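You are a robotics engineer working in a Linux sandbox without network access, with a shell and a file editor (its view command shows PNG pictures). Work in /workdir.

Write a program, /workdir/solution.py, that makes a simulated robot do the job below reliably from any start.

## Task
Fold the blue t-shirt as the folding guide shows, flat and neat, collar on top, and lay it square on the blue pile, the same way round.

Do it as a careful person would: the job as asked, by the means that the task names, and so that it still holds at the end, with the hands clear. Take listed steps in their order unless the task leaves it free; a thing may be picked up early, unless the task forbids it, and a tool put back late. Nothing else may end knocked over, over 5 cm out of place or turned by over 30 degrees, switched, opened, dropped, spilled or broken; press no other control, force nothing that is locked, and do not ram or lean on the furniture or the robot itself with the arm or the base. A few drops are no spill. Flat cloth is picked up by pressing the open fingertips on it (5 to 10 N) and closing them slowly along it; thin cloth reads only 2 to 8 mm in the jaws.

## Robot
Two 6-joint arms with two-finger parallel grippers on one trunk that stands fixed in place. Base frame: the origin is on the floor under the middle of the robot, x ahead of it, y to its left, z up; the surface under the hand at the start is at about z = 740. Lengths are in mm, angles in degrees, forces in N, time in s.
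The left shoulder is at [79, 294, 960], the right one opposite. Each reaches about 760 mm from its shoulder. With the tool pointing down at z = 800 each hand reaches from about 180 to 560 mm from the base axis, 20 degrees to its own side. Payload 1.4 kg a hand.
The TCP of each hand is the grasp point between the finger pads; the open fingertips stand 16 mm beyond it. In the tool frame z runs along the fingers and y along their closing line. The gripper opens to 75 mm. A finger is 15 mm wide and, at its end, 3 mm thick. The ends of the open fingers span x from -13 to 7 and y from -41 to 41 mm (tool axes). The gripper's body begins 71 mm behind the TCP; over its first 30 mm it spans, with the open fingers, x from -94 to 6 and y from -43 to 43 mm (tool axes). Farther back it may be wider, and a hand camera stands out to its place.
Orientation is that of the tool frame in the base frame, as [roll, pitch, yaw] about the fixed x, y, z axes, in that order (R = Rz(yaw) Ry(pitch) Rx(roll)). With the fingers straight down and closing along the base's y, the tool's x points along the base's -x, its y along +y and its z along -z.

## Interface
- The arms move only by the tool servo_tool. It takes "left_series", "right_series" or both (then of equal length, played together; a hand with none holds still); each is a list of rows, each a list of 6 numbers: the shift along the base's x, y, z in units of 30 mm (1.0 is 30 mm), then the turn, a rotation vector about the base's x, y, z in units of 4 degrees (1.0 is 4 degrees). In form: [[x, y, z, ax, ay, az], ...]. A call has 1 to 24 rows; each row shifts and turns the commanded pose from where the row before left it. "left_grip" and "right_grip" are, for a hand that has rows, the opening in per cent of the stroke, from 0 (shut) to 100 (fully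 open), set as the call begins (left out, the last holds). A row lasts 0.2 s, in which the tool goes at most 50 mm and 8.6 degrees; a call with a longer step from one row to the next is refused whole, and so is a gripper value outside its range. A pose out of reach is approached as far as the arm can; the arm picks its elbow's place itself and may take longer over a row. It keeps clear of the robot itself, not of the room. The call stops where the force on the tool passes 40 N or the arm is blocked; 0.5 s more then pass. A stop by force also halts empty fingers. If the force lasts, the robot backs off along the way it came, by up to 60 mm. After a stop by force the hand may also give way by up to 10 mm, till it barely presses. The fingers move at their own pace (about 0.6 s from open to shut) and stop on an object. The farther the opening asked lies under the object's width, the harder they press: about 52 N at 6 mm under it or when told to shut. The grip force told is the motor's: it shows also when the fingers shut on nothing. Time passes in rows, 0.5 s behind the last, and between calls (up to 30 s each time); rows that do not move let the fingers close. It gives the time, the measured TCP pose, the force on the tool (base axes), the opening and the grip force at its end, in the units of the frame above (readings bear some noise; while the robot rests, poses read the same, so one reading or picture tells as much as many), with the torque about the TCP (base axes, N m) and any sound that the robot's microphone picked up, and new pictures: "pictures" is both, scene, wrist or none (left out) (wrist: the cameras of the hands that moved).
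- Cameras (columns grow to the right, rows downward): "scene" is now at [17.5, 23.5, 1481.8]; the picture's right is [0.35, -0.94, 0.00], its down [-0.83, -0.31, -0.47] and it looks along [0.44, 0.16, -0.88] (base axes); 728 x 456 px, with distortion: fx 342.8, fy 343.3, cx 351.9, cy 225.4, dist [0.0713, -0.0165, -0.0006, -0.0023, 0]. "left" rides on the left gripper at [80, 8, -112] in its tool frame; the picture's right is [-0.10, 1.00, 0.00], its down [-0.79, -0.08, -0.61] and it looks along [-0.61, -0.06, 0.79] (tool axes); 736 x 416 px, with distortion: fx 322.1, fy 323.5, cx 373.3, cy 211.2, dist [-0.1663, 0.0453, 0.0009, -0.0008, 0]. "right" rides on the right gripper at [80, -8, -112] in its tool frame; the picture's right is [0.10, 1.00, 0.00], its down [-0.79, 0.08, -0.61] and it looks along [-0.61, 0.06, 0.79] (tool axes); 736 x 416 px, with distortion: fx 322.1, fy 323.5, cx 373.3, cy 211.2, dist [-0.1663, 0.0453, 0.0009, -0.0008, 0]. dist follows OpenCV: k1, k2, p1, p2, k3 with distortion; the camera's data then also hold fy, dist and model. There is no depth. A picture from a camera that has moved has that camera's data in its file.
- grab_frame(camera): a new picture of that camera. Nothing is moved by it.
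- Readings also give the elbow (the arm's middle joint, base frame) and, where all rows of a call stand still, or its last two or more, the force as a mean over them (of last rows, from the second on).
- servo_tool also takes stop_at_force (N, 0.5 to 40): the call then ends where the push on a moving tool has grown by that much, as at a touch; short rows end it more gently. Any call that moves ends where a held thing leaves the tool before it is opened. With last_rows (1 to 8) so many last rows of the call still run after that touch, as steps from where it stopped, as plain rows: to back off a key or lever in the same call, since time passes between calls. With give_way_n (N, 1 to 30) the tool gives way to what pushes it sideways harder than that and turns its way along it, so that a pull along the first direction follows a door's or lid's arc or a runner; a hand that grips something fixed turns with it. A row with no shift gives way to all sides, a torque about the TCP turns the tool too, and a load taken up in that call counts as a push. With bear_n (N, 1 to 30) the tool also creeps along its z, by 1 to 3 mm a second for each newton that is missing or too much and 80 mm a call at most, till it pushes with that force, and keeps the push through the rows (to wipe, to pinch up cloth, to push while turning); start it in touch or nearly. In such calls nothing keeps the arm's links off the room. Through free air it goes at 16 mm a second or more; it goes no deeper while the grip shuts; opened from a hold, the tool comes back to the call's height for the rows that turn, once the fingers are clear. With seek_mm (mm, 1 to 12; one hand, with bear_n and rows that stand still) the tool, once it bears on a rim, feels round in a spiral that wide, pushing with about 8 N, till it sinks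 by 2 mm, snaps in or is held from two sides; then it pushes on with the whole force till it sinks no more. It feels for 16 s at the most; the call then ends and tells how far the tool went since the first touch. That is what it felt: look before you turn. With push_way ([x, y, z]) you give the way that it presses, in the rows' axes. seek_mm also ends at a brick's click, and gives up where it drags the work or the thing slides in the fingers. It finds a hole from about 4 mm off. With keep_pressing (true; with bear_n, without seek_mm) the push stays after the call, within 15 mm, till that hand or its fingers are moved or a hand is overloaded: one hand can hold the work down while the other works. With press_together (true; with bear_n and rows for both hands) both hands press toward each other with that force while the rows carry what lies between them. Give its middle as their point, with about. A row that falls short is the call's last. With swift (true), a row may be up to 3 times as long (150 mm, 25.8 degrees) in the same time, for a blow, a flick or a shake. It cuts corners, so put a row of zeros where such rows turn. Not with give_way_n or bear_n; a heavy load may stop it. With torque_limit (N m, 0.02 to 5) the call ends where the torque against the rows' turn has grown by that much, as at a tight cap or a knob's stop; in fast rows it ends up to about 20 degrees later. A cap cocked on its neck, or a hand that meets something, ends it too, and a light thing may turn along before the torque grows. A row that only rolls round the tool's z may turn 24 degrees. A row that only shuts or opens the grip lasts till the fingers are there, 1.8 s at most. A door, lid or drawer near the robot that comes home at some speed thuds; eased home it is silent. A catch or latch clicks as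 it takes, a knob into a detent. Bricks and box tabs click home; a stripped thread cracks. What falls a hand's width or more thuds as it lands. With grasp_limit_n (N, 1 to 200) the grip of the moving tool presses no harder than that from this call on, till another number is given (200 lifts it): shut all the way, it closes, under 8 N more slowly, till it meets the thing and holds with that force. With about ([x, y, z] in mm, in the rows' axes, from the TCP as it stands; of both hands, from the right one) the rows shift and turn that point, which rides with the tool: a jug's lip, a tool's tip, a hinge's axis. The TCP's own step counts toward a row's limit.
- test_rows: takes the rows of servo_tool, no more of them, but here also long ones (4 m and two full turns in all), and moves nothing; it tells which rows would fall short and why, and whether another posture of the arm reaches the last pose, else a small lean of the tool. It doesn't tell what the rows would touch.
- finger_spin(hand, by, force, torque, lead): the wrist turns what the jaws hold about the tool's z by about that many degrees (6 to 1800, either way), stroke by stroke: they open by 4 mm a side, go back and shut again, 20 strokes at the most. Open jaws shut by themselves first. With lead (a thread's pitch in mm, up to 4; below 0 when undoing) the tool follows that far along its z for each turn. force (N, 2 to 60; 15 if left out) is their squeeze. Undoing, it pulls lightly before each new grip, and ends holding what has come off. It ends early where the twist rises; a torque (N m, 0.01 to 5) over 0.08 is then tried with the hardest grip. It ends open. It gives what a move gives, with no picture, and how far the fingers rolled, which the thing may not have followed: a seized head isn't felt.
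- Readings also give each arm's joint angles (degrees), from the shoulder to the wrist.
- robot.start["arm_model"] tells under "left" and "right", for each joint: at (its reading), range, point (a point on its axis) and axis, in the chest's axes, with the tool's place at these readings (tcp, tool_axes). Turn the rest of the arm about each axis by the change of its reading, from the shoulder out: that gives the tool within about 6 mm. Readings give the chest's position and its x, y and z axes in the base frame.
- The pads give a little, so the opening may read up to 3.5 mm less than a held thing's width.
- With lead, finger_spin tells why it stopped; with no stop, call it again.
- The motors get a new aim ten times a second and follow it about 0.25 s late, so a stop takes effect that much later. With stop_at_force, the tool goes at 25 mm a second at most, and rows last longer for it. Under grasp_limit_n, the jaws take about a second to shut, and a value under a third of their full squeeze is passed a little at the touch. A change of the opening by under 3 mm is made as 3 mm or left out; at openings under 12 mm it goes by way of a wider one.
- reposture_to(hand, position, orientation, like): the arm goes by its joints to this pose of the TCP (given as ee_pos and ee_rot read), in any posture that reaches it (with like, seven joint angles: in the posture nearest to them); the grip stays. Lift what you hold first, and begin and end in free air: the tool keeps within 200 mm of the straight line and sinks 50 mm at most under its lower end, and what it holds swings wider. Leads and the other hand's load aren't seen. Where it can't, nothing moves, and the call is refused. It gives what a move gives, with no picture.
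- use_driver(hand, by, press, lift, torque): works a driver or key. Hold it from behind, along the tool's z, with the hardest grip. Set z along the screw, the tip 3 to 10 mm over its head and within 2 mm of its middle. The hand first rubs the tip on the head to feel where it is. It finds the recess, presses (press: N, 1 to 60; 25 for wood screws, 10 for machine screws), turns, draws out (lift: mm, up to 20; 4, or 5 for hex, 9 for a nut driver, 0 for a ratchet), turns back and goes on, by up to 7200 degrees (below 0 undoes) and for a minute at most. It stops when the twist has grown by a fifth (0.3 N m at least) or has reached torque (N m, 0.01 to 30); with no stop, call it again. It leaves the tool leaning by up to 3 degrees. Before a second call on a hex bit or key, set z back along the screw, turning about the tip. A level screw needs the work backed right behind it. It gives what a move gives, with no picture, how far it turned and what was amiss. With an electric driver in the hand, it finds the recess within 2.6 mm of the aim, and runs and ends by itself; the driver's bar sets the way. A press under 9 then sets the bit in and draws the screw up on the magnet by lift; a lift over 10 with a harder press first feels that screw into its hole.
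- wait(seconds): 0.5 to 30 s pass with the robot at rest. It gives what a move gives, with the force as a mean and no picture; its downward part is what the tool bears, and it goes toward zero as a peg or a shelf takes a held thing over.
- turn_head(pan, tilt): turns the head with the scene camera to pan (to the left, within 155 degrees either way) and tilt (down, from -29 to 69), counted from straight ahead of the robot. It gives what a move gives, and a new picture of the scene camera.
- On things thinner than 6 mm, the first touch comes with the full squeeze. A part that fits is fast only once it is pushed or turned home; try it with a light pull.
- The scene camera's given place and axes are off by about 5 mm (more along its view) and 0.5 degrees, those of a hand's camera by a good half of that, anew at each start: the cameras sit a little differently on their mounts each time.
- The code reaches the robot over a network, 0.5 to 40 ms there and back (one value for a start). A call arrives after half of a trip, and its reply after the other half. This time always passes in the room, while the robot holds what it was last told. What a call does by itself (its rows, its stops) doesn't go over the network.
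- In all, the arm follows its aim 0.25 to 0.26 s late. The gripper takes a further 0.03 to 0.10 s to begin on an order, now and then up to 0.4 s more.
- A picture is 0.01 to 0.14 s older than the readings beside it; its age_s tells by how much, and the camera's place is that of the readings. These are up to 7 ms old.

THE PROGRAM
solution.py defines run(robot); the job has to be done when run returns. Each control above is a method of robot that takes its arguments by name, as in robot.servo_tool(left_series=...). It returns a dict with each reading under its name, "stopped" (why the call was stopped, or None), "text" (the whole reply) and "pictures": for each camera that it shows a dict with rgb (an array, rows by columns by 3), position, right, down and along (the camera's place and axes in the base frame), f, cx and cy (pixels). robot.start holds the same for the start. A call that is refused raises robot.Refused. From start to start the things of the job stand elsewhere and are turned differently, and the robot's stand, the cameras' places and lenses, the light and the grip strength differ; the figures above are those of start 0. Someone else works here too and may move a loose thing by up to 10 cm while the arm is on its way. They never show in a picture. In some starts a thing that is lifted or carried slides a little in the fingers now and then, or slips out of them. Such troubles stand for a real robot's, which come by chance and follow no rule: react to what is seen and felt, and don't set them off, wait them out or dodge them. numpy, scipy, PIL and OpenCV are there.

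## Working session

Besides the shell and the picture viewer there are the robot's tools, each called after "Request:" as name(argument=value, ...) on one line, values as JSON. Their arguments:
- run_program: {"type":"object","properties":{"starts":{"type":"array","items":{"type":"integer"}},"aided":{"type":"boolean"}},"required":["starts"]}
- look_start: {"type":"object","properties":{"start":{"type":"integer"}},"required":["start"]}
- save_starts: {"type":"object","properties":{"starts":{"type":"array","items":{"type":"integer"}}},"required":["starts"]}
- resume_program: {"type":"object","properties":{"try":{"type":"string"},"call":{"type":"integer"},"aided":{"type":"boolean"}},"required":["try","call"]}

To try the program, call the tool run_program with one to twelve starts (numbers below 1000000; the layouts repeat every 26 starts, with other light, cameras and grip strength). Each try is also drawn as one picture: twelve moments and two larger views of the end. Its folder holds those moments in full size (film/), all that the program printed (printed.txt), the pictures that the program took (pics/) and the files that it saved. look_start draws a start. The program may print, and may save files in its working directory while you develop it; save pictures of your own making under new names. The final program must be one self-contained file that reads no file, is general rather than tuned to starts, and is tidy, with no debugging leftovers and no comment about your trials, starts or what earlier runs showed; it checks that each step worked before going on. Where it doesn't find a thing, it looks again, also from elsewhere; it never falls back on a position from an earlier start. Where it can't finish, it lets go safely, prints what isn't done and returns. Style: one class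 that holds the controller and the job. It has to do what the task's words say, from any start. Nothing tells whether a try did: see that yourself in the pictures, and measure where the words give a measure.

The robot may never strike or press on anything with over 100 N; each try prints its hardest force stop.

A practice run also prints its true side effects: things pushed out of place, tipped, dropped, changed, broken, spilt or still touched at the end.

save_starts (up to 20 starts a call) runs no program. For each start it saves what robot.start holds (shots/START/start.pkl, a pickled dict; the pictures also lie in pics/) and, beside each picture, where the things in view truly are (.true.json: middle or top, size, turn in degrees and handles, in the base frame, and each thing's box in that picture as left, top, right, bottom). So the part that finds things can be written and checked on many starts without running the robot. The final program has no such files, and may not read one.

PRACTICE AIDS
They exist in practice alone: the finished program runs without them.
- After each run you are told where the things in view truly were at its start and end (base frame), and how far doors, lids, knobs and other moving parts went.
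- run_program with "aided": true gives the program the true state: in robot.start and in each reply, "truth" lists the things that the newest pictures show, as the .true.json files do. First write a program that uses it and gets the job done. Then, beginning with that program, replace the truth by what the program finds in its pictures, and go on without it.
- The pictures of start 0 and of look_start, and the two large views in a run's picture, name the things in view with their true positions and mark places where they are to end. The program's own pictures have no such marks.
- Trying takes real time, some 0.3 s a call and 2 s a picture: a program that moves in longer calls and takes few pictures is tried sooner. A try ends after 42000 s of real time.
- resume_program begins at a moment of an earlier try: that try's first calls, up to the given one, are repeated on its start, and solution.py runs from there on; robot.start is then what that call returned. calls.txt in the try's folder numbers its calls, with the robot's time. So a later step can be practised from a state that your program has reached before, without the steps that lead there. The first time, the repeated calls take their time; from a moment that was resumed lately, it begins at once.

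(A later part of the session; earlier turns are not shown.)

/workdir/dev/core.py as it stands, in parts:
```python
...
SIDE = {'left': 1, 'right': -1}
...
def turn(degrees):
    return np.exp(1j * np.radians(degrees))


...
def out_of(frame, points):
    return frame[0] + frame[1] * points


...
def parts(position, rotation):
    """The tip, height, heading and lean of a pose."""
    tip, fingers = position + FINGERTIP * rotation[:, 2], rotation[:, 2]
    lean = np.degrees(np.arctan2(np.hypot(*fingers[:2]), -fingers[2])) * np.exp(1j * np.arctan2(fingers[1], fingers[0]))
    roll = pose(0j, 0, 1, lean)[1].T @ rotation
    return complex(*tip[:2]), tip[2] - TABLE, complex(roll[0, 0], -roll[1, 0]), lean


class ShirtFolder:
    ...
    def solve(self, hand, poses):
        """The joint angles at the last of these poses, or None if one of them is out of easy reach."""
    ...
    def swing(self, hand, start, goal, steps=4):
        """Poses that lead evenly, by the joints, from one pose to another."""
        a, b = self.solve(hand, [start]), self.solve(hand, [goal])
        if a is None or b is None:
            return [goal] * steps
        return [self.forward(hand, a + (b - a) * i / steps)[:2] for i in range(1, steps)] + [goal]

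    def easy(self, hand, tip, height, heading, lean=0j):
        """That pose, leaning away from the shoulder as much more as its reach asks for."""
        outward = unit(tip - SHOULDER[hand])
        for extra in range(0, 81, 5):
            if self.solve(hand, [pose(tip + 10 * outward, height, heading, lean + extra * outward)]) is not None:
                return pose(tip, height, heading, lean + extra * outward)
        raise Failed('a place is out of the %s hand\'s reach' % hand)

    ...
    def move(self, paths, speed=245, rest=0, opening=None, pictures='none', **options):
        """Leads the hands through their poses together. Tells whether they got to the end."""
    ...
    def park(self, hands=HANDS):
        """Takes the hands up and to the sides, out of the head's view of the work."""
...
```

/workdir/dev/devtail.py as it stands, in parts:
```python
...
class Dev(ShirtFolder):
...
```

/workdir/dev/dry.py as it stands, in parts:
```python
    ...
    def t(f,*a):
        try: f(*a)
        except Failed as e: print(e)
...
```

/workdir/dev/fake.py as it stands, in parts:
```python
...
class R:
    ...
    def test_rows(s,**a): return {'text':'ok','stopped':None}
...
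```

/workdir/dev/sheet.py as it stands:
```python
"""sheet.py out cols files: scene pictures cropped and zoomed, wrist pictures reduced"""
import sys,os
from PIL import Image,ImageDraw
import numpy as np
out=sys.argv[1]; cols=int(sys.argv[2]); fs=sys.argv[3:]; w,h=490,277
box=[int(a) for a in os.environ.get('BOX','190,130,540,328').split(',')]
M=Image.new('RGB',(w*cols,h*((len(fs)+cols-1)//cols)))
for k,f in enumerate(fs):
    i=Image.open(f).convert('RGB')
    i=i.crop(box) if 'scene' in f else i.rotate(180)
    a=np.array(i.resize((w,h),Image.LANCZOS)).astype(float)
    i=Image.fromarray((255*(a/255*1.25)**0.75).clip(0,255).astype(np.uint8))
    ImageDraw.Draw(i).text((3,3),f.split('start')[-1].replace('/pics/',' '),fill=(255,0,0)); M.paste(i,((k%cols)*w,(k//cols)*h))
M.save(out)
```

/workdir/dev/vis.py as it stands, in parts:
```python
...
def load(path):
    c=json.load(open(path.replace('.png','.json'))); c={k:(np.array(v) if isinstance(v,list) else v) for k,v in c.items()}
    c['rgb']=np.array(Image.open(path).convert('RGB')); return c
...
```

```bash
cd /workdir/dev; sed -n 331,700p acts.py; cat devtail.py p4.py mk.sh
```

```text
            band = cloth.imag[abs(cloth.real - end - 20) < 4]
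            held = self.take_end(*out_of(frame, end + 1j * np.array([band.min() + 22, band.max() - 22])), 1, grip, 3)
            if held:
                middle, half = held
                self.carry(half, [(middle, -frame[1], 30, 0)])
                if self.holds(HANDS, 2.5):
                    return middle, half + 6, cloth.real.max() - end
                self.carry(half, [(middle, -frame[1], 12, 0)])
                self.let_go(HANDS)
        raise Failed('the folded shirt cannot be taken')

    def lay_on_pile(self):
        """Lifts the shirt by its fold, sets its collar on the pile's far end and lays it down face up."""
        middle, half, length = self.take_fold()
        heading = -self.packet.frame[1]
        self.carry(half, [(middle + out * heading, heading, height, 0)
                          for out, height in ((-20, 110), (-30, 180), (-30, PILE_HEIGHT + length + 25))])
        way = [(out_of(self.pile, out), self.pile[1], PILE_HEIGHT + height, lean) for out, height, lean in (
            (145, length + 25, 0), (145, length - 25, 0), (85, length - 45, 5), (20, length - 100, 10), (-45, 60, 20),
            (-80, 22, 25), (-95, 32, 25))]
        self.carry(half, way[:-1])
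        self.stay(HANDS, 1, opening=32)
        self.carry(half, way[-1:], speed=90)
        self.park()
        under, self.pile_height = self.pile, PILE_HEIGHT + 22
        self.look()
        self.home = out_of(self.home, into(under, self.pile[0])), self.home[1] * self.pile[1] / under[1]

    def work(self):
        self.park()
        self.state = self.robot.turn_head(pan=-8, tilt=62)
        self.see_shirt()
        self.make_room([375 + 115j, 375 - 115j], 50)
        for side in (1, -1):
            self.fold_corner(side)
            self.fold_sleeve(side)
        self.make_room([385], 30)
        self.fold_hem()
        self.turn_round()
        self.home = self.pile
        self.shift_pile((np.clip(self.pile[0].real - 50, 320, 400) - 195j, turn(8)), 35, 60)
        self.lay_on_pile()
        self.shift_pile(self.home, 20, 38)


import os, sys, time, pickle
ARM={'left': {'at': [30.26, 14.54, 0.0, 94.37, 71.42, 90.22, 29.86], 'range': [[-148.0, 173.0], [-88.0, 118.0], [0.0, 0.0], [2.0, 175.0], [-88.0, 88.0], [2.0, 178.0], [-118.0, 118.0]], 'point': [[60.0, 300.0, -40.9], [77.3, 289.9, 0.0], [77.3, 289.9, 0.0], [134.5, 256.5, 255.5], [351.5, 129.9, 232.9], [385.3, 110.2, 158.7], [351.0, 130.3, 123.6]], 'axis': [[0.0, 0.0, -1.0], [0.504, 0.8637, 0.0], [0.0, 0.0, 0.0], [0.504, 0.8637, 0.0], [0.504, 0.8637, 0.0], [0.8637, -0.504, -0.0057], [0.003, -0.0062, 1.0]], 'slides': [False, False, False, False, False, False, False], 'tcp': [306.6, 131.5, -7.2], 'tool_axes': [[-1.0, 0.0071, 0.003], [0.0071, 1.0, 0.0062], [-0.003, 0.0062, -1.0]]}, 'right': {'at': [16.27, 13.65, 0.0, 95.47, 70.62, 89.68, 15.95], 'range': [[-148.0, 173.0], [-88.0, 118.0], [0.0, 0.0], [2.0, 175.0], [-88.0, 88.0], [2.0, 178.0], [-118.0, 118.0]], 'point': [[60.0, -300.0, -40.9], [79.2, -294.4, 0.0], [79.2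, -294.4, 0.0], [139.0, -276.9, 256.5], [380.1, -206.5, 233.0], [418.3, -195.4, 159.2], [380.5, -206.2, 123.7]], 'axis': [[0.0, 0.0, 1.0], [-0.2802, 0.9599, 0.0], [0.0, 0.0, 0.0], [-0.2802, 0.9599, 0.0], [-0.2802, 0.9599, 0.0], [-0.9599, -0.2802, -0.0046], [0.0029, 0.0066, -1.0]], 'slides': [False, False, False, False, False, False, False], 'tcp': [336.9, -205.6, -7.4], 'tool_axes': [[-1.0, -0.0056, -0.0029], [-0.0057, 1.0, 0.0066], [0.0029, 0.0066, -1.0]]}}
class Dev(ShirtFolder):
    shots={'pinch.press':'wrist','lay_on_pile.carry':'both'}
    def __init__(s,robot):
        robot.start.setdefault('arm_model',ARM); robot.start.setdefault('chest position',[0,0,960])
        super().__init__(robot); s.T0=time.time(); s.f=open('log.txt','w'); s.n=0
        s.start=int(os.getcwd().split('start')[-1].split('_')[0]) if 'start' in os.getcwd() else -1; s.v=s.start//26; s.k=int(os.path.basename(os.getcwd())[:3]) if os.path.basename(os.getcwd())[:3].isdigit() else 0
        class P:
            def __getattr__(_,name):
                def call(**a):
                    r=getattr(robot,name)(**a); s.n+=1
                    if name=='grab_frame' and r.get('truth'):
                        T=r['truth']; t=[x for x in T if x['name']=='blue t-shirt']
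                        s.note(s.n,'look',{k:v for k,v in (t[0] if t else {}).items() if k in('centre','top_z','corners','own_corners','neck')},'PILE',[(x['centre'][:2],x['yaw']) for x in T if x['name'].startswith('folded')])
                    return r
                return call
        s.robot=P()
        for name in ('make_room','fold_corner','fold_sleeve','fold_hem','turn_round','shift_pile','lay_on_pile'):
            def wrap(*a,name=name,f=getattr(s,name)):
                s.note('STAGE',name,'call',s.n,'real %.0f'%(time.time()-s.T0))
                pickle.dump({k:getattr(s,k) for k in ('offset','aim','shirt','packet','pile','home','pile_height','halves')},open('state_%03d.pkl'%s.n,'wb'))
                return f(*a)
            setattr(s,name,wrap)
    def note(s,*a): print(*a,file=s.f,flush=True)
    def profile(s,side):
        r=s.rim(side); return [int(r.imag[abs(r.real-u)<3].max(initial=0)) for u in (10,50,100,150,200,250,300,350,400)]
    def fr(s,f): return '%d,%d %.0fdeg'%(f[0].real,f[0].imag,np.angle(f[1],deg=True)) if f else None
    def look(s,*a): super().look(*a); s.note('pile',s.fr(s.pile))
    def find_shirt(s):
        r=super().find_shirt(); s.note('shirt',s.fr(s.shirt),round(r,2),s.shirt and (s.profile(1),s.profile(-1))); return r
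    def see_packet(s,h): super().see_packet(h); s.note('packet',s.fr(s.packet.frame),np.round(s.packet.size))
    def locate(s,h,*a):
        r=super().locate(h,*a); s.note('locate',h,r[0],round(r[1],2),'offset',s.offset[h].round(1)); return r
    def move(s,paths,**k):
        tag=sys._getframe(1).f_code.co_name
        if tag in('stay','press','carry'): tag=sys._getframe(2).f_code.co_name+'.'+tag
        if tag in s.shots: k['pictures']=s.shots[tag]
        ok=super().move(paths,**k); r=s.state
        for h in paths:
            p,R=s.measured(h)
            s.note(s.n,tag,h[0],'t',r['time_s'],p.round(1),'off',(p-paths[h][-1][0]).round(1),'F',r[h+'_ft_force'],'cop',s.cop(h),'w',r[h+'_gripper_width'],(r['stopped'] or '')[:110],r.get('sound') or '')
        for l in r['text'].split('\n'):
            if 'short' in l: s.note('   !',l)
        return ok
    def cop(s,h):
        p,R=s.measured(h); F=np.array(s.state[h+'_ft_force']); T=1000*np.array(s.state[h+'_wrist_torque'])-np.cross(16*R[:,2],F)
        return round(float((R.T@T)[0]/(R.T@F)[2])) if F[2]>4 else '-'
def inspect(b):
    Q=b.pile
    for back in (10,40,70):
        g=pose(out_of(Q,-back+0j),215,Q[1],(back-50)/2*Q[1])
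        if b.solve('right',[g]) is not None: break
    b.move({'right':b.swing('right',b.aim['right'],g)},opening=75,pictures='wrist')
def restore(b,f):
    d=pickle.load(open('/workdir/runs/'+f,'rb'))
    for k,v in d.items(): setattr(b,k,v)
    b.n=int(f[-7:-4])
def run(robot):
    b=Dev(robot)
    try: b.work()
    except Failed as e: print('FAILED',e); b.note('FAILED',e); return
    inspect(b)
cd /workdir/dev; cat core.py acts.py devtail.py "$@" > ../solution.py
```

```bash
cd /workdir/dev; cat ed.py; cat fake.py | head -60; cat dry.py; ls; python - <<'E'
import json,glob
for s in range(26):
    f=glob.glob(f'/workdir/shots/{s}/pics/*scene.true.json')
    if not f: print(s,'none'); continue
    T=json.load(open(f[0])); T=T if isinstance(T,list) else T.get('things',T)
    if s==0: print([t['name'] for t in T])
E
```

```text
class Ed:
    def __init__(s,f): s.f='/workdir/dev/'+f; s.s=open(s.f).read()
    def rep(s,a,b):
        assert s.s.count(a)==1,(s.s.count(a),a)
        s.s=s.s.replace(a,b)
    def between(s,a,b,new):
        assert s.s.count(a)==1,(s.s.count(a),a)
        i=s.s.index(a); j=s.s.index(b,i); s.s=s.s[:i]+new+s.s[j:]
    def __enter__(s): return s
    def __exit__(s,t,*a):
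        if t is None: open(s.f,'w').write(s.s)
"""dry run of solution.py with still pictures, to catch slips of the pen"""
import sys,os,pickle,copy,numpy as np,glob
sys.path.insert(0,'/workdir/dev'); from vis import load
from scipy.spatial.transform import Rotation as Rot
st=int(sys.argv[1]); os.makedirs(f'/tmp/f_start{st}',exist_ok=True); os.chdir(f'/tmp/f_start{st}')
ns={}; exec(compile(open('/workdir/solution.py').read(),'solution.py','exec'),ns)
import kin
class R:
    class Refused(Exception): pass
    def __init__(s):
        s.start=pickle.load(open(f'/workdir/shots/{st%26}/start.pkl','rb')); s.r=copy.deepcopy(s.start); s.k=kin.K
        if len(sys.argv)>2: s.r['pictures']['scene']=load(sys.argv[2])
    def servo_tool(s,**a):
        for h in ('left','right'):
            rows=a.get(h+'_series')
            if rows is None: continue
            assert 1<=len(rows)<=24
            p=np.array(s.r[h+'_ee_pos']); M=Rot.from_euler('xyz',s.r[h+'_ee_rot'],degrees=True); q=np.array(s.r[h+'_joint angles'])[kin.IDX]
            for i,w in enumerate(np.array(rows,float)):
                assert np.linalg.norm(w[:3])*30<=50.01 and np.linalg.norm(w[3:])*4<=8.601,w
                p=p+30*w[:3]; M=Rot.from_rotvec(4*w[3:],degrees=True)*M; q,e=s.k[h].ik(p,M.as_matrix(),q,0)
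                if e>3: print('unreachable',h,p.round(),q.round(),round(e))
            s.r[h+'_ee_pos']=list(p.round(1)); s.r[h+'_ee_rot']=list(M.as_euler('xyz',degrees=True)); s.r[h+'_joint angles']=list(np.insert(q,2,0))
            s.r[h+'_ft_force']=[0,0,8.0 if p[2]<762 else 0.0]
            if h+'_grip' in a: s.r[h+'_gripper_width']=max(2.5,a[h+'_grip']*.75)
        s.r['time_s']+=.5+.2*len(rows if rows is not None else a['left_series']); return copy.deepcopy(s.r)
    def turn_head(s,**a): return copy.deepcopy(s.r)
    def grab_frame(s,**a): return dict(copy.deepcopy(s.r),truth=[dict(name='blue t-shirt',neck=[520,20,742])])
    def wait(s,**a): return copy.deepcopy(s.r)
    def test_rows(s,**a): return {'text':'ok','stopped':None}
r=R(); ns['run'](r); print('time',r.r['time_s'])
def run(robot):
    b=Dev(robot); b.locate=lambda *a:(0j,1); b.park(); b.pile=(338-425j,turn(-8))
    def t(f,*a):
        try: f(*a)
        except Failed as e: print(e)
    if len(sys.argv)<3:
        b.see_shirt(); t(b.make_room,[375+115j,375-115j],50); t(b.fold_corner,1); t(b.fold_sleeve,1); t(b.fold_sleeve,-1); b.halves={1:[80j,420+90j],-1:[80j,420+90j]}; t(b.fold_hem)
    else:
        b.see_packet(1); t(b.turn_round); b.home=b.pile; t(b.shift_pile,(340-140j,turn(8)),35,60); b.holds=lambda *a:True; b.see_packet(-1)
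        look=b.look
        def l(*a): look(*a); b.pile=(400-150j,turn(0))
        b.look=l; t(b.lay_on_pile)
acts.py
acts_old.py
acts_v2.py
acts_v3.py
acts_v4.py
bot2.py
core.py
core_v3.py
core_v4.py
crop.py
devtail.py
dry.py
dry2.py
e1.py
e10.py
e11.py
e12.py
e13.py
e14.py
e15.py
e16.py
e17.py
e18.py
e19.py
e2.py
e20.py
e21.py
e22.py
e23.py
e3.py
e4.py
e5.py
e6.py
e7.py
e8.py
e9.py
ed.py
fake.py
fin.py
hem.py
kin.py
lay.sh
lib.py
mk.sh
mont.py
p1.py
p2.py
p3.py
p4.py
pinches.py
rep.py
see.py
seq.py
sheet.py
stack.py
strips.py
tops.py
topv.py
vis.py
zoom.py
['blue t-shirt', 'folded blue t-shirt', 'folded blue t-shirt', 'folded blue t-shirt']
```

```bash
cd /workdir/dev; cat > e24.py <<'E'
def run(robot):
    b=Dev(robot); b.park()
    for hand,side in SIDE.items():
        for y in ((-80,-140,-210) if side>0 else (-220,-280,-350)):
            g=b.easy(hand,330+1j*y,230,-1j*side,-30j*side)
            b.move({hand:b.swing(hand,b.aim[hand],g)},opening=0)
            p0,R0=b.aim[hand]
            for lean in (-15,-5,5,15,25):
                out=[]
                for x in (270,250,235,220,205,190):
                    try: p,R=b.easy(hand,x+1j*y,82,-1j*side*turn(5),(lean-30j*side)*turn(5))
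                    except Failed: out.append('K'); continue
                    row=list(np.r_[(p-p0)/30,Rotation.from_matrix(R@R0.T).as_rotvec(degrees=True)/4]/4)
                    t=robot.test_rows(**{hand+'_series':[row]*4})['text']
                    ex=abs(parts(p,R)[3]-(lean-30j*side)*turn(5))
                    ok='fall' not in t and 'short' not in t
                    out.append('%s%d'%('ok' if ok else 'NO',round(ex)))
                    if not ok and x in(220,190) and lean==5: print(t[:300])
                    if ok and x==270 and lean==5 and y==-80: print(t[:300])
                print(hand,y,lean,out)
        b.park([hand])
E
sh mk.sh e24.py
```

```text
(no output)
```

Request:
run_program(starts=[24], aided=true)

```text
start 24: the program ran to its end; ended at 27 s after 154 calls; force stops 0; side effects: none; picture: runs/058_start24/film.png
truly, at the start (base frame, mm): blue t-shirt middle [454.0, -22.0, 742.0], its own corners (two of the hem, then the upper outer ends) [[218.0, -183.0, 742.0], [227.0, 150.0, 742.0], [573.0, 227.0, 742.0], [563.0, -277.0, 743.0]], the middle of its top edge [657.0, -27.0, 742.0], 100% lying open; folded blue t-shirt middle [338.0, -425.0, 792.0], turned -98.0 degrees; folded blue t-shirt middle [340.0, -433.0, 771.0], turned -97.0 degrees; folded blue t-shirt middle [346.0, -430.0, 750.0], turned -100.0 degrees; folding guide middle [756.0, -175.0, 873.0], turned -95.0 degrees
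truly, at the end (base frame, mm): blue t-shirt middle [454.0, -22.0, 742.0], its own corners (two of the hem, then the upper outer ends) [[218.0, -183.0, 742.0], [227.0, 150.0, 742.0], [573.0, 227.0, 742.0], [563.0, -277.0, 743.0]], the middle of its top edge [657.0, -27.0, 742.0], 100% lying open; folded blue t-shirt middle [338.0, -425.0, 792.0], turned -98.0 degrees; folded blue t-shirt middle [340.0, -433.0, 771.0], turned -97.0 degrees; folded blue t-shirt middle [346.0, -430.0, 750.0], turned -100.0 degrees
left -80 -15 ['ok0', 'ok0', 'ok0', 'ok0', 'ok0', 'ok0']
left -80 -5 ['ok0', 'ok0', 'ok0', 'ok0', 'ok0', 'ok0']
every row is in reach
left -80 5 ['ok0', 'ok0', 'ok0', 'ok0', 'ok0', 'ok0']
left -80 15 ['ok0', 'ok0', 'ok0', 'ok0', 'ok0', 'NO0']
left -80 25 ['ok0', 'ok0', 'ok0', 'ok0', 'NO0', 'NO0']
left -140 -15 ['ok0', 'ok0', 'ok0', 'ok0', 'ok0', 'ok0']
left -140 -5 ['ok0', 'ok0', 'ok0', 'ok0', 'ok0', 'ok0']
left -140 5 ['ok0', 'ok0', 'ok0', 'ok0', 'ok0', 'ok0']
left -140 15 ['ok0', 'ok0', 'ok0', 'ok0', 'ok0', 'NO0']
left -140 25 ['ok0', 'ok0', 'ok0', 'ok0', 'NO0', 'NO0']
left -210 -15 ['ok0', 'ok0', 'ok0', 'ok0', 'ok0', 'ok0']
left -210 -5 ['ok0', 'ok0', 'ok0', 'ok0', 'ok0', 'ok0']
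left -210 5 ['ok0', 'ok0', 'ok0', 'ok0', 'ok0', 'ok0']
left -210 15 ['ok0', 'ok0', 'ok0', 'ok0', 'ok0', 'NO0']
left -210 25 ['ok0', 'ok0', 'ok0', 'ok0', 'NO0', 'NO0']
right -220 -15 ['ok0', 'ok0', 'ok0', 'ok0', 'ok0', 'ok0']
right -220 -5 ['ok0', 'ok0', 'ok0', 'ok0', 'ok0', 'ok0']
right -220 5 ['ok0', 'ok0', 'ok0', 'ok0', 'ok0', 'ok0']
right -220 15 ['ok0', 'ok0', 'ok0', 'ok0', 'ok0', 'ok0']
right -220 25 ['ok0', 'ok0', 'ok0', 'K', 'K', 'K']
right -280 -15 ['ok0', 'ok0', 'ok0', 'ok0', 'ok0', 'ok0']
right -280 -5 ['ok0', 'ok0', 'ok0', 'ok0', 'ok0', 'ok0']
right -280 5 ['ok0', 'ok0', 'ok0', 'ok0', 'ok0', 'ok0']
right -280 15 ['ok0', 'ok0', 'ok0', 'ok0', 'ok0', 'ok0']
right -280 25 ['ok0', 'ok0', 'ok0', 'ok0', 'K', 'K']
right -350 -15 ['K', 'K', 'K', 'K', 'K', 'K']
right -350 -5 ['K', 'K', 'K', 'K', 'K', 'K']
right -350 5 ['K', 'K', 'K', 'K', 'K', 'K']
right -350 15 ['K', 'K', 'K', 'K', 'K', 'K']
right -350 25 ['K', 'K', 'K', 'K', 'K', 'K']
```

```bash
cd /workdir/dev; cat > t1.py <<'E'
def run(robot):
    b=Dev(robot)
    def ok(pile,lean,half=74,length=228):
        r=''
        for hand,side in SIDE.items():
            way=[(145,length+25,0),(145,length-25,0),(85,length-45,.2),(20,length-100,.4),(-45,60,.8),(-80,22,1),(-95,32,1)]
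            try:
                ps=[b.easy(hand,out_of(pile,o+1j*side*half),60+h,-1j*side*pile[1],(l*lean-30j*side)*pile[1]) for o,h,l in way]
                ex=max(abs(parts(*p)[3]-(l*lean-30j*side)*pile[1]) for p,(o,h,l) in zip(ps,way))
                if hand=='left': r+='%2d'%ex
                else: r+='/%3d'%max(abs(b.solve(hand,[p])[5]) for p in ps)
            except Failed: r+=' K' if hand=='left' else '/  K'
        return r
    for ang in (-10,0,10):
        print('ang',ang)
        for x in (295,320,350,400,440):
            print(x,[ok((x+1j*y,turn(ang)),np.interp(x,[295,340],[5,20])) for y in (-140,-165,-190,-215,-240,-275)])
E
sh mk.sh t1.py; python fake.py 24
```

```text
ang -10
295 ['20/ 76', '25/ 81', '24/ 84', '30/ 90', '34/104', '39/  K']Traceback (most recent call last):
  File "/workdir/dev/fake.py", line 31, in <module>
    r=R(); ns['run'](r); print('time',r.r['time_s'])
           ~~~~~~~~~^^^
  File "solution.py", line 817, in run
    print(x,[ok((x+1j*y,turn(ang)),np.interp(x,[295,340],[5,20])) for y in (-140,-165,-190,-215,-240,-275)])
             ~~^^^^^^^^^^^^^^^^^^^^^^^^^^^^^^^^^^^^^^^^^^^^^^^^^^
  File "solution.py", line 811, in ok
    else: r+='/%3d'%max(abs(b.solve(hand,[p])[5]) for p in ps)
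                    ~~~^^^^^^^^^^^^^^^^^^^^^^^^^^^^^^^^^^^^^^^
  File "solution.py", line 811, in <genexpr>
    else: r+='/%3d'%max(abs(b.solve(hand,[p])[5]) for p in ps)
                            ~~~~~~~~~~~~~~~~~^^^
TypeError: 'NoneType' object is not subscriptable
```

```bash
cd /workdir/dev; sed -i 's/max(abs(b.solve(hand,\[p\])\[5\]) for p in ps)/max(abs(q[5]) if q is not None else 999 for q in [b.solve(hand,[p]) for p in ps])/' t1.py; sh mk.sh t1.py; python fake.py 24
```

```text
ang -10
295 ['20/ 76', '25/ 81', '24/ 84', '30/ 90', '34/104', '39/  K']
320 ['25/ 76', '30/ 79', '30/ 84', '35/ 88', '34/ 99', '39/999']
350 ['30/ 75', '30/ 79', '34/ 83', '40/ 87', '40/ 92', '45/109']
400 ['39/ 74', '40/ 78', '45/ 82', '44/ 86', '49/ 90', '55/ 99']
440 ['44/ 74', '45/ 77', '50/ 81', '54/ 84', '60/ 87', '65/ 94']
ang 0
295 ['15/ 83', '19/ 88', '20/ 97', '25/110', '24/  K', '29/  K']
320 ['20/ 83', '19/ 87', '24/ 94', '25/107', '30/  K', '34/  K']
350 ['24/ 82', '25/ 87', '30/ 91', '30/103', '35/114', '40/  K']
400 ['30/ 83', '35/ 87', '35/ 90', '40/ 98', '40/106', '45/999']
440 ['35/ 82', '40/ 86', '39/ 90', '44/ 95', '49/102', '54/112']
ang 10
295 [' 9/ 93', '10/104', '14/999', '14/  K', '20/  K', '25/  K']
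320 ['10/ 92', '14/103', '15/114', '20/  K', '25/  K', '24/  K']
350 ['14/ 92', '20/101', '19/112', '24/  K', '25/  K', '30/  K']
400 ['24/ 92', '24/100', '30/108', '30/999', '35/999', '39/  K']
440 ['29/ 93', '30/ 99', '35/106', '34/112', '39/999', '45/999']
time 0.0
```

```bash
cd /workdir/runs; cut -c1-190 057_start675/log.txt | grep -v "^pile\|look {" | head -70
```

```text
1 park l t 3.2 [260.1 469.8 948.7] off [ 0.1 -0.2 -1.3] F [2.7, 1.0, 0.2] cop - w 74.9  
1 park r t 3.2 [ 199.5 -599.8  948.7] off [-0.5  0.2 -1.3] F [-0.4, 3.1, -0.7] cop - w 74.9  
shirt 209,7 4deg 1.0 ([165, 166, 165, 164, 163, 204, 236, 242, 154], [164, 164, 164, 163, 164, 204, 237, 247, 157])
STAGE make_room call 3 real 8
4 slide l t 9.2 [567.6 154.8 768.7] off [-1.3  1.8  2.7] F [-0.1, -0.3, 1.4] cop - w 50.2  
4 slide r t 9.2 [584.9 -80.9 766. ] off [ 0.4 -0.2  1.1] F [0.3, -0.3, 1.0] cop - w 50.2  
5 touch l t 9.9 [566.9 153.5 765. ] off [-2.   0.5  1.8] F [-4.4, 1.6, 3.1] cop - w 50.2  
5 touch r t 9.9 [583.8 -79.9 762. ] off [-0.7  0.8  0.1] F [-2.3, -1.2, 0.0] cop - w 50.2  
6 touch l t 10.6 [567.2 153.6 764.4] off [-1.7  0.6  3.5] F [-5.5, 1.3, 5.9] cop -8 w 50.2  
6 touch r t 10.6 [584.9 -80.4 760.4] off [0.4 0.3 1.5] F [0.9, 0.4, 2.2] cop - w 50.2  
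7 touch r t 11.3 [586.  -80.4 759.8] off [1.5 0.3 3.5] F [-2.4, -0.4, 3.0] cop - w 50.2  
8 touch r t 12.0 [586.5 -79.6 759.5] off [2.  1.1 5.6] F [-0.4, -0.2, 5.2] cop 19 w 50.2  
9 slide.press l t 13.3 [601.9 149.9 768.6] off [-4.3 -3.1  7.7] F [-6.0, -0.5, 12.1] cop 12 w 49.8  
9 slide.press r t 13.3 [625.1 -75.2 758.3] off [3.3 5.5 4.4] F [-7.2, -3.0, 7.3] cop 13 w 50.2  
10 park l t 18.1 [260.9 470.5 945.2] off [ 0.9  0.5 -4.8] F [2.4, 1.5, 0.6] cop - w 50.2  
10 park r t 18.1 [ 202.5 -599.6  944.1] off [ 2.5  0.4 -5.9] F [1.5, -3.5, -0.3] cop - w 50.2  
shirt 244,-10 8deg 0.88 ([164, 164, 164, 164, 163, 202, 233, 240, 153], [166, 165, 164, 163, 162, 200, 236, 238, 151])
STAGE fold_corner call 11 real 214
12 pinch l t 20.8 [243.5 150.6 775.3] off [ 2.3  2.  -6.5] F [-0.3, 0.0, 2.0] cop - w 36.0  
locate left (-1-4j) 0.95 offset [0. 0. 0.]
13 pinch l t 21.5 [240.7 150.1 770.2] off [ 0.6  2.5 -6.1] F [-0.5, 0.9, 0.1] cop - w 36.0  
14 touch l t 22.2 [240.8 149.6 767.4] off [ 0.7  2.  -5.9] F [-0.6, 0.5, 1.2] cop - w 36.0  
15 touch l t 22.9 [240.2 148.3 765.1] off [ 0.1  0.7 -5.2] F [-0.5, 0.7, 1.1] cop - w 36.0  
16 touch l t 23.6 [239.4 148.6 763.6] off [-0.7  1.  -3.8] F [1.2, -0.2, 0.5] cop - w 36.0  
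17 touch l t 24.3 [239.4 148.9 760. ] off [-0.7  1.3 -4.4] F [-0.9, -0.2, 2.4] cop - w 36.0  
18 touch l t 25.0 [238.8 148.4 758.2] off [-1.3  0.8 -3.6] F [1.5, 0.5, 7.3] cop -7 w 36.0  
locate left (-0-0j) 0.95 offset [-1.  -4.   0.4]
19 pinch.press l t 26.4 [239.8 131.2 756.9] off [-5.8  0.9 -4. ] F [1.0, 0.8, 11.4] cop 8 w 0.0  
20 let_go.stay l t 27.3 [237.6 132.7 757.3] off [-8.   2.4  4.4] F [1.3, 2.0, 9.5] cop -8 w 21.8  
21 let_go l t 28.4 [244.3 129.5 796.4] off [-1.3 -0.8 -1.5] F [0.7, 0.0, -1.4] cop - w 22.1  
22 park l t 30.9 [255.9 469.1 946.2] off [-4.1 -0.9 -3.8] F [0.2, 0.1, -1.1] cop - w 22.1  
shirt 241,-7 8deg 0.85 ([160, 160, 161, 161, 162, 203, 235, 237, 146], [165, 165, 164, 165, 165, 203, 236, 246, 154])
24 pinch l t 33.6 [237.7 140.5 782.8] off [-2.2  2.2  0. ] F [-0.8, 0.4, 0.9] cop - w 30.0  
locate left (-1-2j) 0.95 offset [-1.  -4.   0.4]
25 pinch l t 34.3 [238.3 139.5 771.2] off [-2.7  2.4  0.5] F [-1.7, 1.5, 1.0] cop - w 30.0  
26 touch l t 35.0 [238.9 138.8 768.2] off [-2.1  1.7  0.5] F [-0.8, 1.0, 1.4] cop - w 30.0  
27 touch l t 35.8 [239.3 138.6 764.9] off [-1.7  1.5  0.1] F [-2.5, 0.9, 0.6] cop - w 30.0  
28 touch l t 36.5 [240.  138.  761.5] off [-1.   0.9 -0.3] F [-0.4, -0.4, 0.5] cop - w 30.0  
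29 touch l t 37.2 [239.8 138.2 759.4] off [-1.2  1.1  0.6] F [-1.2, 0.4, 3.2] cop - w 30.0  
30 touch l t 37.9 [239.  137.8 758.4] off [-2.   0.7  1.8] F [-0.1, 0.4, 9.5] cop -9 w 30.0  
locate left (-0-0j) 0.95 offset [-2.  -6.   0.1]
31 pinch.press l t 39.1 [240.2 124.8 757.2] off [-5.8  2.1  0.3] F [-0.2, 0.9, 9.5] cop 2 w 0.0  
32 let_go.stay l t 40.0 [237.3 127.7 757.9] off [-8.7  5.   4.7] F [0.1, 3.2, 9.3] cop -10 w 21.8  
33 let_go l t 41.1 [245.6 123.4 795.6] off [-0.4  0.7 -2.6] F [2.1, -0.6, -1.5] cop - w 22.1  
34 park l t 43.7 [259.  471.7 947.6] off [-1.   1.7 -2.4] F [0.1, -0.8, -1.3] cop - w 22.1  
shirt 239,-9 8deg 0.86 ([158, 159, 160, 161, 161, 205, 236, 235, 146], [165, 165, 165, 165, 165, 205, 237, 246, 155])
36 pinch l t 46.4 [237.1 150.8 781.8] off [ 1.9 -0.6 -1.3] F [0.0, -0.6, 0.7] cop - w 41.9  
locate left (-0+2j) 0.95 offset [-2.  -6.   0.1]
37 pinch l t 47.1 [234.7 150.3 772.4] off [ 0.4 -1.4 -0. ] F [-0.5, -0.4, 0.9] cop - w 41.9  
38 touch l t 47.8 [233.4 151.  769.3] off [-0.9 -0.7 -0.1] F [-1.1, 0.4, 0.8] cop - w 41.9  
39 touch l t 48.5 [233.4 151.5 766.2] off [-0.9 -0.2 -0.2] F [-2.3, 0.0, 1.5] cop - w 41.9  
40 touch l t 49.2 [233.4 152.4 764.1] off [-0.9  0.7  0.5] F [-0.7, -0.8, 0.8] cop - w 41.9  
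41 touch l t 49.9 [232.9 153.  761.7] off [-1.4  1.3  1.1] F [-0.6, -0.8, 1.1] cop - w 41.9  
42 touch l t 50.6 [232.8 153.  757.9] off [-1.5  1.3  0.3] F [-1.8, -1.2, 2.3] cop - w 41.9  
43 touch l t 51.4 [232.8 153.1 757. ] off [-1.5  1.4  1.9] F [-0.1, 0.4, 6.9] cop 15 w 41.9  
locate left (1-0j) 0.95 offset [-2. -4. -2.]
44 pinch.press l t 52.8 [231.5 133.3 759.3] off [-7.8  1.8  3.7] F [0.7, 1.9, 11.6] cop -1 w 1.7  
45 turn_in l t 55.3 [254.1  10.  777.6] off [ 1.3  1.3 -1.8] F [-1.7, 1.8, 0.3] cop - w 1.7  
46 lay_off.stay l t 56.3 [253.3   9.8 777. ] off [ 0.5  1.1 -2.4] F [0.6, -0.6, 0.6] cop - w 21.8  
47 draw l t 57.0 [256.6  -4.1 777.9] off [ 1.6  2.  -1.5] F [-2.6, 3.6, 0.4] cop - w 21.8  
48 let_go.stay l t 57.7 [256.6  -4.2 777.9] off [ 1.6  1.9 -1.5] F [-1.1, 2.2, 0.7] cop - w 21.8  
49 let_go l t 58.9 [255.1  -4.4 820.5] off [ 0.1  1.7 -3.9] F [0.8, 0.8, -1.6] cop - w 21.8  
50 park l t 62.2 [257.7 469.9 947.6] off [-2.3 -0.1 -2.4] F [2.2, 1.2, 0.4] cop - w 21.8  
shirt 236,-12 9deg 0.91 ([87, 89, 92, 98, 106, 187, 228, 184, 126], [164, 165, 165, 165, 165, 204, 236, 248, 154])
STAGE fold_sleeve call 51 real 664
52 pinch l t 64.9 [471.9 232.  783.3] off [0.6 1.3 0.3] F [-0.2, -0.7, 1.6] cop - w 27.7  
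locate left (2+8j) 0.93 offset [-1. -4. -2.]
53 pinch l t 65.6 [470.9 230.6 769.7] off [-0.1  0.5 -1. ] F [-2.0, -0.3, 1.7] cop - w 27.7  
54 touch l t 66.3 [470.9 230.2 767.7] off [-0.1  0.1 -0.2] F [-0.3, -0.9, 1.8] cop - w 27.7  
55 touch l t 67.0 [471.4 230.8 764.6] off [ 0.4  0.7 -0.6] F [0.1, -0.5, 0.6] cop - w 27.7  
```

```bash
cd /workdir/dev; cat seq.py | head -30; cat pinches.py | head -30; ls ../runs/057_start675/pics | grep png | tr '\n' ' '
```

```text
import sys; sys.path.insert(0,'/workdir/dev')
from rep import *
rows=[]
for d in sys.argv[2:]:
    L=[l for l in looks(d) if 'shirt' in l and l['stage'] in('fold_corner','fold_sleeve')]
    L=[l for l,n in zip(L,L[1:]+[{'stage':0}]) if n['stage']!=l['stage']]
    r=[box(crop(l['f'],fr(L[0]['shirt']),745,490,540,1.6,220),445,180,1.6) for l in L]
    r=np.ascontiguousarray(np.hstack(r+[r[0]*0]*(4-len(r)))); cv2.putText(r,d.split('runs/')[-1],(2,14),0,0.5,(255,0,0),2); rows.append(r)
Image.fromarray(np.vstack(rows)).save(sys.argv[1])
import sys,re,glob,numpy as np
T={}
for d in sys.argv[1:]:
    st=None; last={}; k=0
    for l in open(d+'/log.txt'):
        w=l.split()
        if w[0]=='STAGE': st=w[1]; k={'l':0,'r':0}
        m=re.match(r'\d+ (\S+) ([lr]) t \S+ \[(.*?)\] off \[(.*?)\] F \[(.*?)\] cop (\S+) w (\S+)(.*)',l)
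        if not m: continue
        tag,h,p,off,F,cop,wd,rest=m.groups(); p=np.array(p.split(),float); F=np.array(F.split(','),float); off=np.array(off.split(),float)
        if tag in('pinch','touch'): last[h]=(p,F,cop)
        if tag=='pinch.press':
            k[h]+=1; sg={'l':1,'r':-1}[h]*(-1 if st=='fold_hem' else 1)
            c=last[h][2]; c=sg*int(c) if c!='-' else 0
            T.setdefault(st,[]).append((c,'%s%s%d F%.0f c%d dz%.0f F%.0f w%s%s'%(d[-3:],h,k[h],last[h][1][2],c,p[2]-last[h][0][2],F[2],wd,'!' if 'stop' in rest else '')))
for st,v in T.items(): print(st,len(v)); print(' | '.join(x for _,x in sorted(v)))
000_left.png 000_right.png 000_scene.png 002_scene.png 003_scene.png 013_scene.png 014_left.png 027_scene.png 028_left.png 041_scene.png 042_left.png 060_scene.png 061_left.png 070_scene.png 072_scene.png 079_scene.png 080_right.png 088_scene.png 089_right.png 113_scene.png 114_right.png 127_scene.png 129_scene.png 136_scene.png 
```

```bash
cd /workdir/runs; python ../dev/pinches.py 055_* 056_* 057_*
```

```text
lay_on_pile 16
623l1 F7 c5 dz6 F6 w6.6 | 610l1 F7 c7 dz1 F11 w5.5 | 610r1 F6 c8 dz1 F11 w6.8 | 615l2 F6 c9 dz-2 F9 w6.1 | 605r1 F5 c10 dz-3 F9 w6.6 | 625r1 F8 c14 dz3 F11 w7.4 | 625l1 F8 c16 dz2 F12 w6.5 | 618r1 F5 c17 dz-3 F8 w4.6 | 623r1 F6 c18 dz0 F11 w4.6 | 615r1 F9 c19 dz-3 F10 w3.0 | 622l1 F9 c20 dz-5 F6 w5.0 | 618l1 F6 c23 dz-0 F12 w5.3 | 605l1 F8 c28 dz-1 F10 w4.2 | 615r2 F8 c28 dz-3 F7 w3.8 | 622r1 F6 c35 dz-7 F10 w6.4 | 615l1 F7 c42 dz0 F10 w5.7
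fold_corner 50
618r2 F7 c-23 dz1 F10 w2.3 | 622r2 F8 c-20 dz0 F9 w2.2 | 693r1 F8 c-19 dz0 F11 w2.2 | 649l1 F7 c-17 dz-2 F12 w3.5 | 693l1 F8 c-13 dz1 F12 w2.6 | 701l3 F6 c-13 dz2 F10 w2.3 | 667r1 F5 c-12 dz0 F15 w3.0 | 701l1 F11 c-12 dz-1 F12 w0.0 | 701l2 F10 c-12 dz-1 F8 w0.0 | 667l1 F9 c-11 dz2 F12 w2.1 | 649r2 F11 c-9 dz8 F13 w3.3 | 675l2 F10 c-9 dz-1 F10 w0.0 | 641l1 F8 c-7 dz1 F10 w2.8 | 675l1 F7 c-7 dz-1 F11 w0.0 | 641r1 F5 c-5 dz-1 F11 w3.4 | 657r1 F7 c-2 dz2 F16 w2.2 | 650l1 F5 c0 dz1 F12 w2.7 | 631r1 F11 c1 dz1 F17 w2.2 | 683r1 F10 c4 dz2 F14 w2.6 | 623r2 F9 c5 dz10 F9 w2.9 | 675r2 F8 c5 dz14 F12 w2.0 | 701r2 F8 c5 dz17 F10 w2.0 | 624l1 F7 c7 dz2 F14 w3.2 | 624r1 F8 c10 dz1 F12 w2.3 | 650r1 F6 c11 dz-0 F14 w2.5 | 676l1 F5 c11 dz2 F12 w2.6 | 631l1 F10 c13 dz0 F14 w2.6 | 622r1 F9 c15 dz0 F5 w0.0 | 675l3 F7 c15 dz2 F12 w1.7 | 657l1 F10 c16 dz0 F12 w2.9 | 676r1 F7 c17 dz0 F13 w2.4 | 683l1 F6 c17 dz-0 F16 w2.6 | 609l1 F8 c18 dz-1 F4 w1.6 | 625l1 F10 c18 dz0 F5 w1.9 | 605l1 F12 c19 dz-2 F4 w1.8 | 623l1 F5 c19 dz1 F9 w2.6 | 618l1 F8 c20 dz-3 F13 w2.1 | 622l1 F11 c21 dz-1 F5 w2.0 | 605r1 F7 c22 dz-0 F9 w2.0 | 624l1 F9 c22 dz1 F8 w1.7 | 609r1 F6 c23 dz-0 F10 w2.2 | 618r1 F7 c24 dz-1 F8 w0.0 | 624r1 F11 c24 dz-0 F4 w1.7 | 615r1 F7 c25 dz-1 F5 w1.9 | 625r1 F7 c25 dz-1 F7 w2.2 | 615l1 F9 c27 dz1 F7 w1.5 | 675r1 F10 c60 dz-18 F0 w0.0 | 701r1 F11 c61 dz-20 F-2 w0.0 | 649r1 F7 c63 dz-11 F12 w0.0 | 623r1 F11 c74 dz-14 F-1 w0.0
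fold_sleeve 39
622r1 F5 c-24 dz2 F8 w2.2 | 683l1 F6 c-23 dz3 F12 w2.1 | 631r1 F6 c-22 dz2 F10 w2.2 | 650r1 F6 c-22 dz-1 F7 w1.5 | 675r1 F6 c-22 dz2 F10 w2.0 | 622l1 F8 c-21 dz4 F8 w2.2 | 693r1 F6 c-21 dz-1 F9 w1.9 | 650l1 F8 c-19 dz-7 F8 w1.5 | 631l1 F6 c-18 dz2 F11 w2.2 | 624l1 F6 c-15 dz-9 F7 w2.1 | 624l1 F6 c-14 dz0 F8 w1.5 | 605r1 F5 c-13 dz-0 F9 w1.8 | 657l1 F6 c-13 dz3 F12 w1.9 | 667l1 F6 c-13 dz-4 F8 w1.7 | 657r1 F7 c-12 dz1 F9 w1.9 | 683r1 F7 c-12 dz1 F10 w2.4 | 605l1 F6 c-11 dz2 F7 w2.0 | 623r1 F6 c-11 dz1 F10 w2.2 | 701r1 F8 c-11 dz1 F7 w2.0 | 609l1 F10 c-10 dz3 F7 w2.0 | 615r1 F9 c-10 dz-1 F7 w1.9 | 624l2 F6 c-10 dz-3 F8 w1.5 | 624r1 F7 c-9 dz-7 F10 w2.1 | 625l1 F9 c-9 dz0 F9 w1.6 | 618l1 F8 c-8 dz3 F8 w2.3 | 623l1 F6 c-8 dz-3 F9 w1.9 | 641r1 F6 c-8 dz-2 F8 w1.9 | 701l1 F6 c-8 dz-3 F5 w1.7 | 625r1 F7 c-7 dz2 F7 w1.9 | 609r1 F7 c-6 dz-1 F6 w2.0 | 676l1 F9 c-6 dz-9 F6 w1.7 | 641l1 F8 c-5 dz-3 F9 w1.9 | 649l1 F5 c-5 dz-2 F9 w1.5 | 675l1 F6 c-5 dz-4 F8 w1.7 | 693l1 F6 c-4 dz-3 F9 w1.7 | 615l1 F7 c-2 dz-3 F8 w1.5 | 618r1 F10 c-2 dz1 F8 w1.2 | 649r1 F6 c0 dz1 F9 w2.2 | 667r1 F6 c2 dz-0 F9 w2.1
fold_hem 16
623l1 F9 c-21 dz0 F15 w3.2 | 618r1 F6 c-17 dz-2 F9 w3.5 | 622r1 F10 c-5 dz-5 F9 w2.2 | 609r2 F16 c1 dz4 F6 w0.0 | 615r1 F7 c8 dz0 F10 w3.0 | 609l2 F9 c9 dz2 F1 w1.8 | 615l1 F11 c10 dz1 F8 w3.8 | 605r1 F7 c12 dz-2 F10 w3.1 | 618l1 F11 c12 dz-2 F12 w3.0 | 625l1 F15 c12 dz1 F15 w3.4 | 622l1 F7 c13 dz-1 F9 w2.8 | 625r1 F7 c17 dz-1 F5 w3.1 | 623r1 F7 c22 dz-1 F1 w2.6 | 605l1 F12 c23 dz-4 F10 w3.5 | 609l1 F18 c23 dz-3 F13 w2.8 | 609r1 F16 c30 dz-11 F7 w0.0
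```

```bash
cd /workdir/runs; python ../dev/sheet.py /tmp/a.png 2 057_start675/pics/014_left.png 057_start675/pics/028_left.png 057_start675/pics/013_scene.png 057_start649/pics/013_scene.png; grep -n "pinch.press\|touch" 057_start701/log.txt | head -24 | cut -c1-150; ls 057_start675/film
```

```text
9:5 touch l t 10.1 [577.2 164.4 765.3] off [0.4 0.9 1.7] F [-0.2, -0.2, 3.4] cop - w 49.9  
10:5 touch r t 10.1 [592.9 -70.  763.7] off [0.9 0.2 1.8] F [-0.5, 0.0, 1.3] cop - w 49.9  
11:6 touch l t 10.9 [576.9 163.4 765.1] off [ 0.1 -0.1  3.7] F [1.7, -0.7, 5.5] cop -26 w 49.9  
12:6 touch r t 10.9 [593.  -70.3 761.4] off [ 1.  -0.1  2.4] F [-0.4, 0.4, 1.5] cop - w 49.9  
13:7 touch r t 11.6 [593.9 -69.6 760.3] off [1.9 0.6 4.1] F [0.2, 0.2, 3.2] cop - w 49.9  
14:8 touch r t 12.3 [595.1 -69.2 759.4] off [3.1 1.  5.5] F [-0.4, -0.4, 6.0] cop 27 w 49.9  
26:14 touch l t 22.5 [242.6 164.1 766.6] off [ 0.1  2.2 -4.9] F [0.3, 0.1, 1.4] cop - w 36.0  
27:15 touch l t 23.2 [242.9 164.3 763.5] off [ 0.4  2.4 -5.1] F [-1.2, 1.0, 1.1] cop - w 36.0  
28:16 touch l t 24.0 [242.8 163.9 761.3] off [ 0.3  2.  -4.3] F [-0.5, 0.2, 0.8] cop - w 36.0  
29:17 touch l t 24.7 [242.5 163.9 759.1] off [-0.   2.  -3.5] F [-0.6, 0.2, 2.4] cop - w 36.0  
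30:18 touch l t 25.4 [241.6 163.5 757.9] off [-0.9  1.6 -2.2] F [0.3, 1.8, 10.7] cop -12 w 36.0  
32:19 pinch.press l t 26.8 [241.2 147.2 756.8] off [-6.6  2.7 -2.6] F [2.4, 1.3, 12.1] cop 1 w 0.0  
42:26 touch l t 35.7 [239.4 153.9 768.1] off [2.1 3.8 0.1] F [0.3, 0.2, 1.8] cop - w 29.9  
43:27 touch l t 36.4 [238.4 153.1 764.6] off [ 1.1  3.  -0.7] F [-1.4, 0.7, 1.6] cop - w 29.9  
44:28 touch l t 37.2 [238.4 152.8 761.7] off [ 1.1  2.7 -0.8] F [0.2, 0.5, 1.8] cop - w 29.9  
45:29 touch l t 37.9 [238.3 152.7 759.8] off [1.  2.6 0.1] F [0.4, 0.3, 1.7] cop - w 29.9  
46:30 touch l t 38.6 [237.  152.4 758.6] off [-0.3  2.3  1.6] F [1.8, 2.1, 9.8] cop -12 w 29.9  
48:31 pinch.press l t 39.8 [237.7 139.6 757.3] off [-4.5  4.   0.2] F [-1.0, 2.1, 8.4] cop -1 w 0.0  
58:38 touch l t 48.8 [231.8 165.5 767.5] off [ 1.3  3.5 -0.9] F [-1.1, -0.9, 0.9] cop - w 42.0  
59:39 touch l t 49.5 [231.6 165.3 765.3] off [ 1.1  3.3 -0.1] F [-0.7, -0.2, 1.2] cop - w 42.0  
60:40 touch l t 50.3 [232.  165.  762.6] off [1.5 3.  0.1] F [0.0, 0.7, 1.5] cop - w 42.0  
61:41 touch l t 51.0 [231.8 164.9 759.5] off [ 1.3  2.9 -0.2] F [-0.8, 0.3, 0.8] cop - w 42.0  
62:42 touch l t 51.7 [230.4 163.7 757.3] off [-0.1  1.7  0.6] F [0.9, 1.5, 6.3] cop -13 w 42.0  
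64:43 pinch.press l t 53.1 [231.3 143.8 759.6] off [-5.1  1.   2.7] F [0.6, 0.9, 10.2] cop 7 w 2.3  
00_0s.png
01_10s.png
02_24s.png
03_44s.png
04_55s.png
05_68s.png
06_81s.png
07_92s.png
08_103s.png
09_122s.png
10_130s.png
11_139s.png
```

View /tmp/a.png

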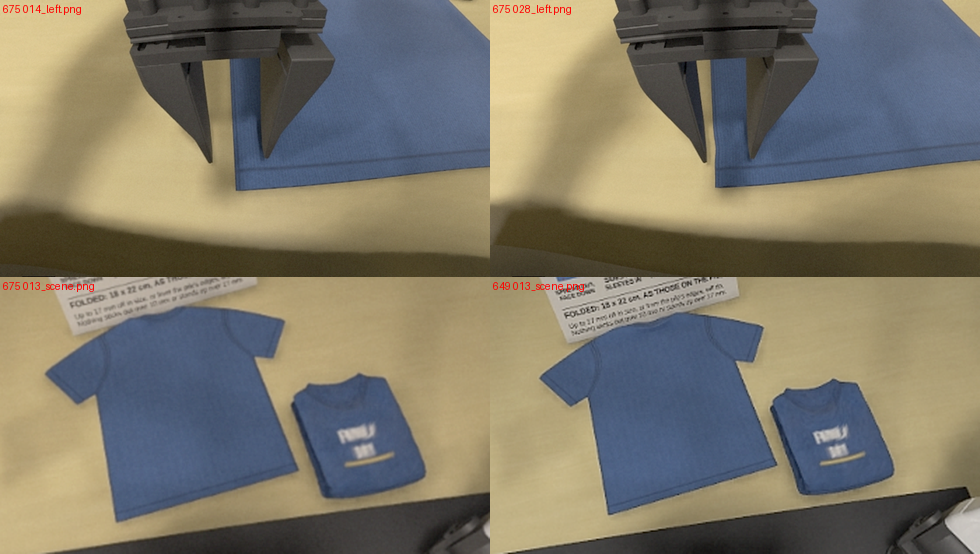

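```bash
cd /workdir/runs; ls 057_start649/pics/*scene.png | tail -n +4 | tr '\n' ' '; python ../dev/sheet.py /tmp/a.png 3 $(ls 057_start649/pics/*scene.png | tail -n +5); grep "^shirt\|crease\|STAGE\|stop" 057_start649/log.txt | cut -c1-200; python - <<'E'
import json
for s in (25,3,9,17,20):
    T=json.load(open(f'/workdir/shots/{s}/pics/000_scene.true.json'))
    print(s,[(t['name'][:8],t.get('centre'),t.get('size'),t.get('yaw')) for t in T if 'guide' in t['name']])
E
```

```text
057_start649/pics/013_scene.png 057_start649/pics/030_scene.png 057_start649/pics/045_scene.png 057_start649/pics/047_scene.png 057_start649/pics/055_scene.png 057_start649/pics/068_scene.png 057_start649/pics/088_scene.png 057_start649/pics/100_scene.png 057_start649/pics/102_scene.png 057_start649/pics/109_scene.png shirt 203,18 4deg 0.91 ([162, 161, 162, 162, 162, 202, 233, 240, 150], [163, 163, 162, 162, 162, 203, 234, 240, 150])
STAGE make_room call 3 real 8
shirt 249,-2 9deg 0.52 ([164, 164, 163, 163, 163, 205, 235, 234, 145], [161, 161, 161, 160, 159, 202, 236, 225, 135])
STAGE fold_corner call 11 real 201
shirt 244,4 8deg 0.79 ([67, 72, 76, 80, 101, 186, 219, 174, 116], [167, 165, 166, 165, 165, 205, 237, 238, 145])
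STAGE fold_sleeve call 25 real 396
crease [69, 73, 79, 85, 91, 97, 97, 108, 112] 75 51
crease [0, 70, 68, 66, 63, 62, 57, 59, 0]
shirt 249,6 5deg 0.57 ([65, 71, 71, 72, 73, 75, 73, 80, 84], [166, 165, 166, 165, 164, 207, 237, 232, 137])
STAGE fold_corner call 46 real 909
shirt 253,7 5deg 0.63 ([67, 70, 71, 72, 73, 74, 73, 82, 85], [163, 163, 165, 165, 165, 210, 240, 229, 126])
shirt 253,7 5deg 0.66 ([68, 70, 71, 72, 72, 75, 72, 81, 83], [81, 79, 82, 100, 123, 224, 220, 172, 112])
STAGE fold_sleeve call 74 real 1190
crease [89, 93, 97, 97, 98, 0, 0, 0, 0] 27 51
crease [80, 82, 79, 76, 75, 0, 76, 0, 0]
shirt 255,3 9deg 0.7 ([67, 71, 70, 71, 73, 75, 77, 79, 77], [84, 85, 85, 85, 86, 90, 97, 111, 117])Traceback (most recent call last):
  File "<stdin>", line 4, in <module>
TypeError: string indices must be integers, not 'str'
```

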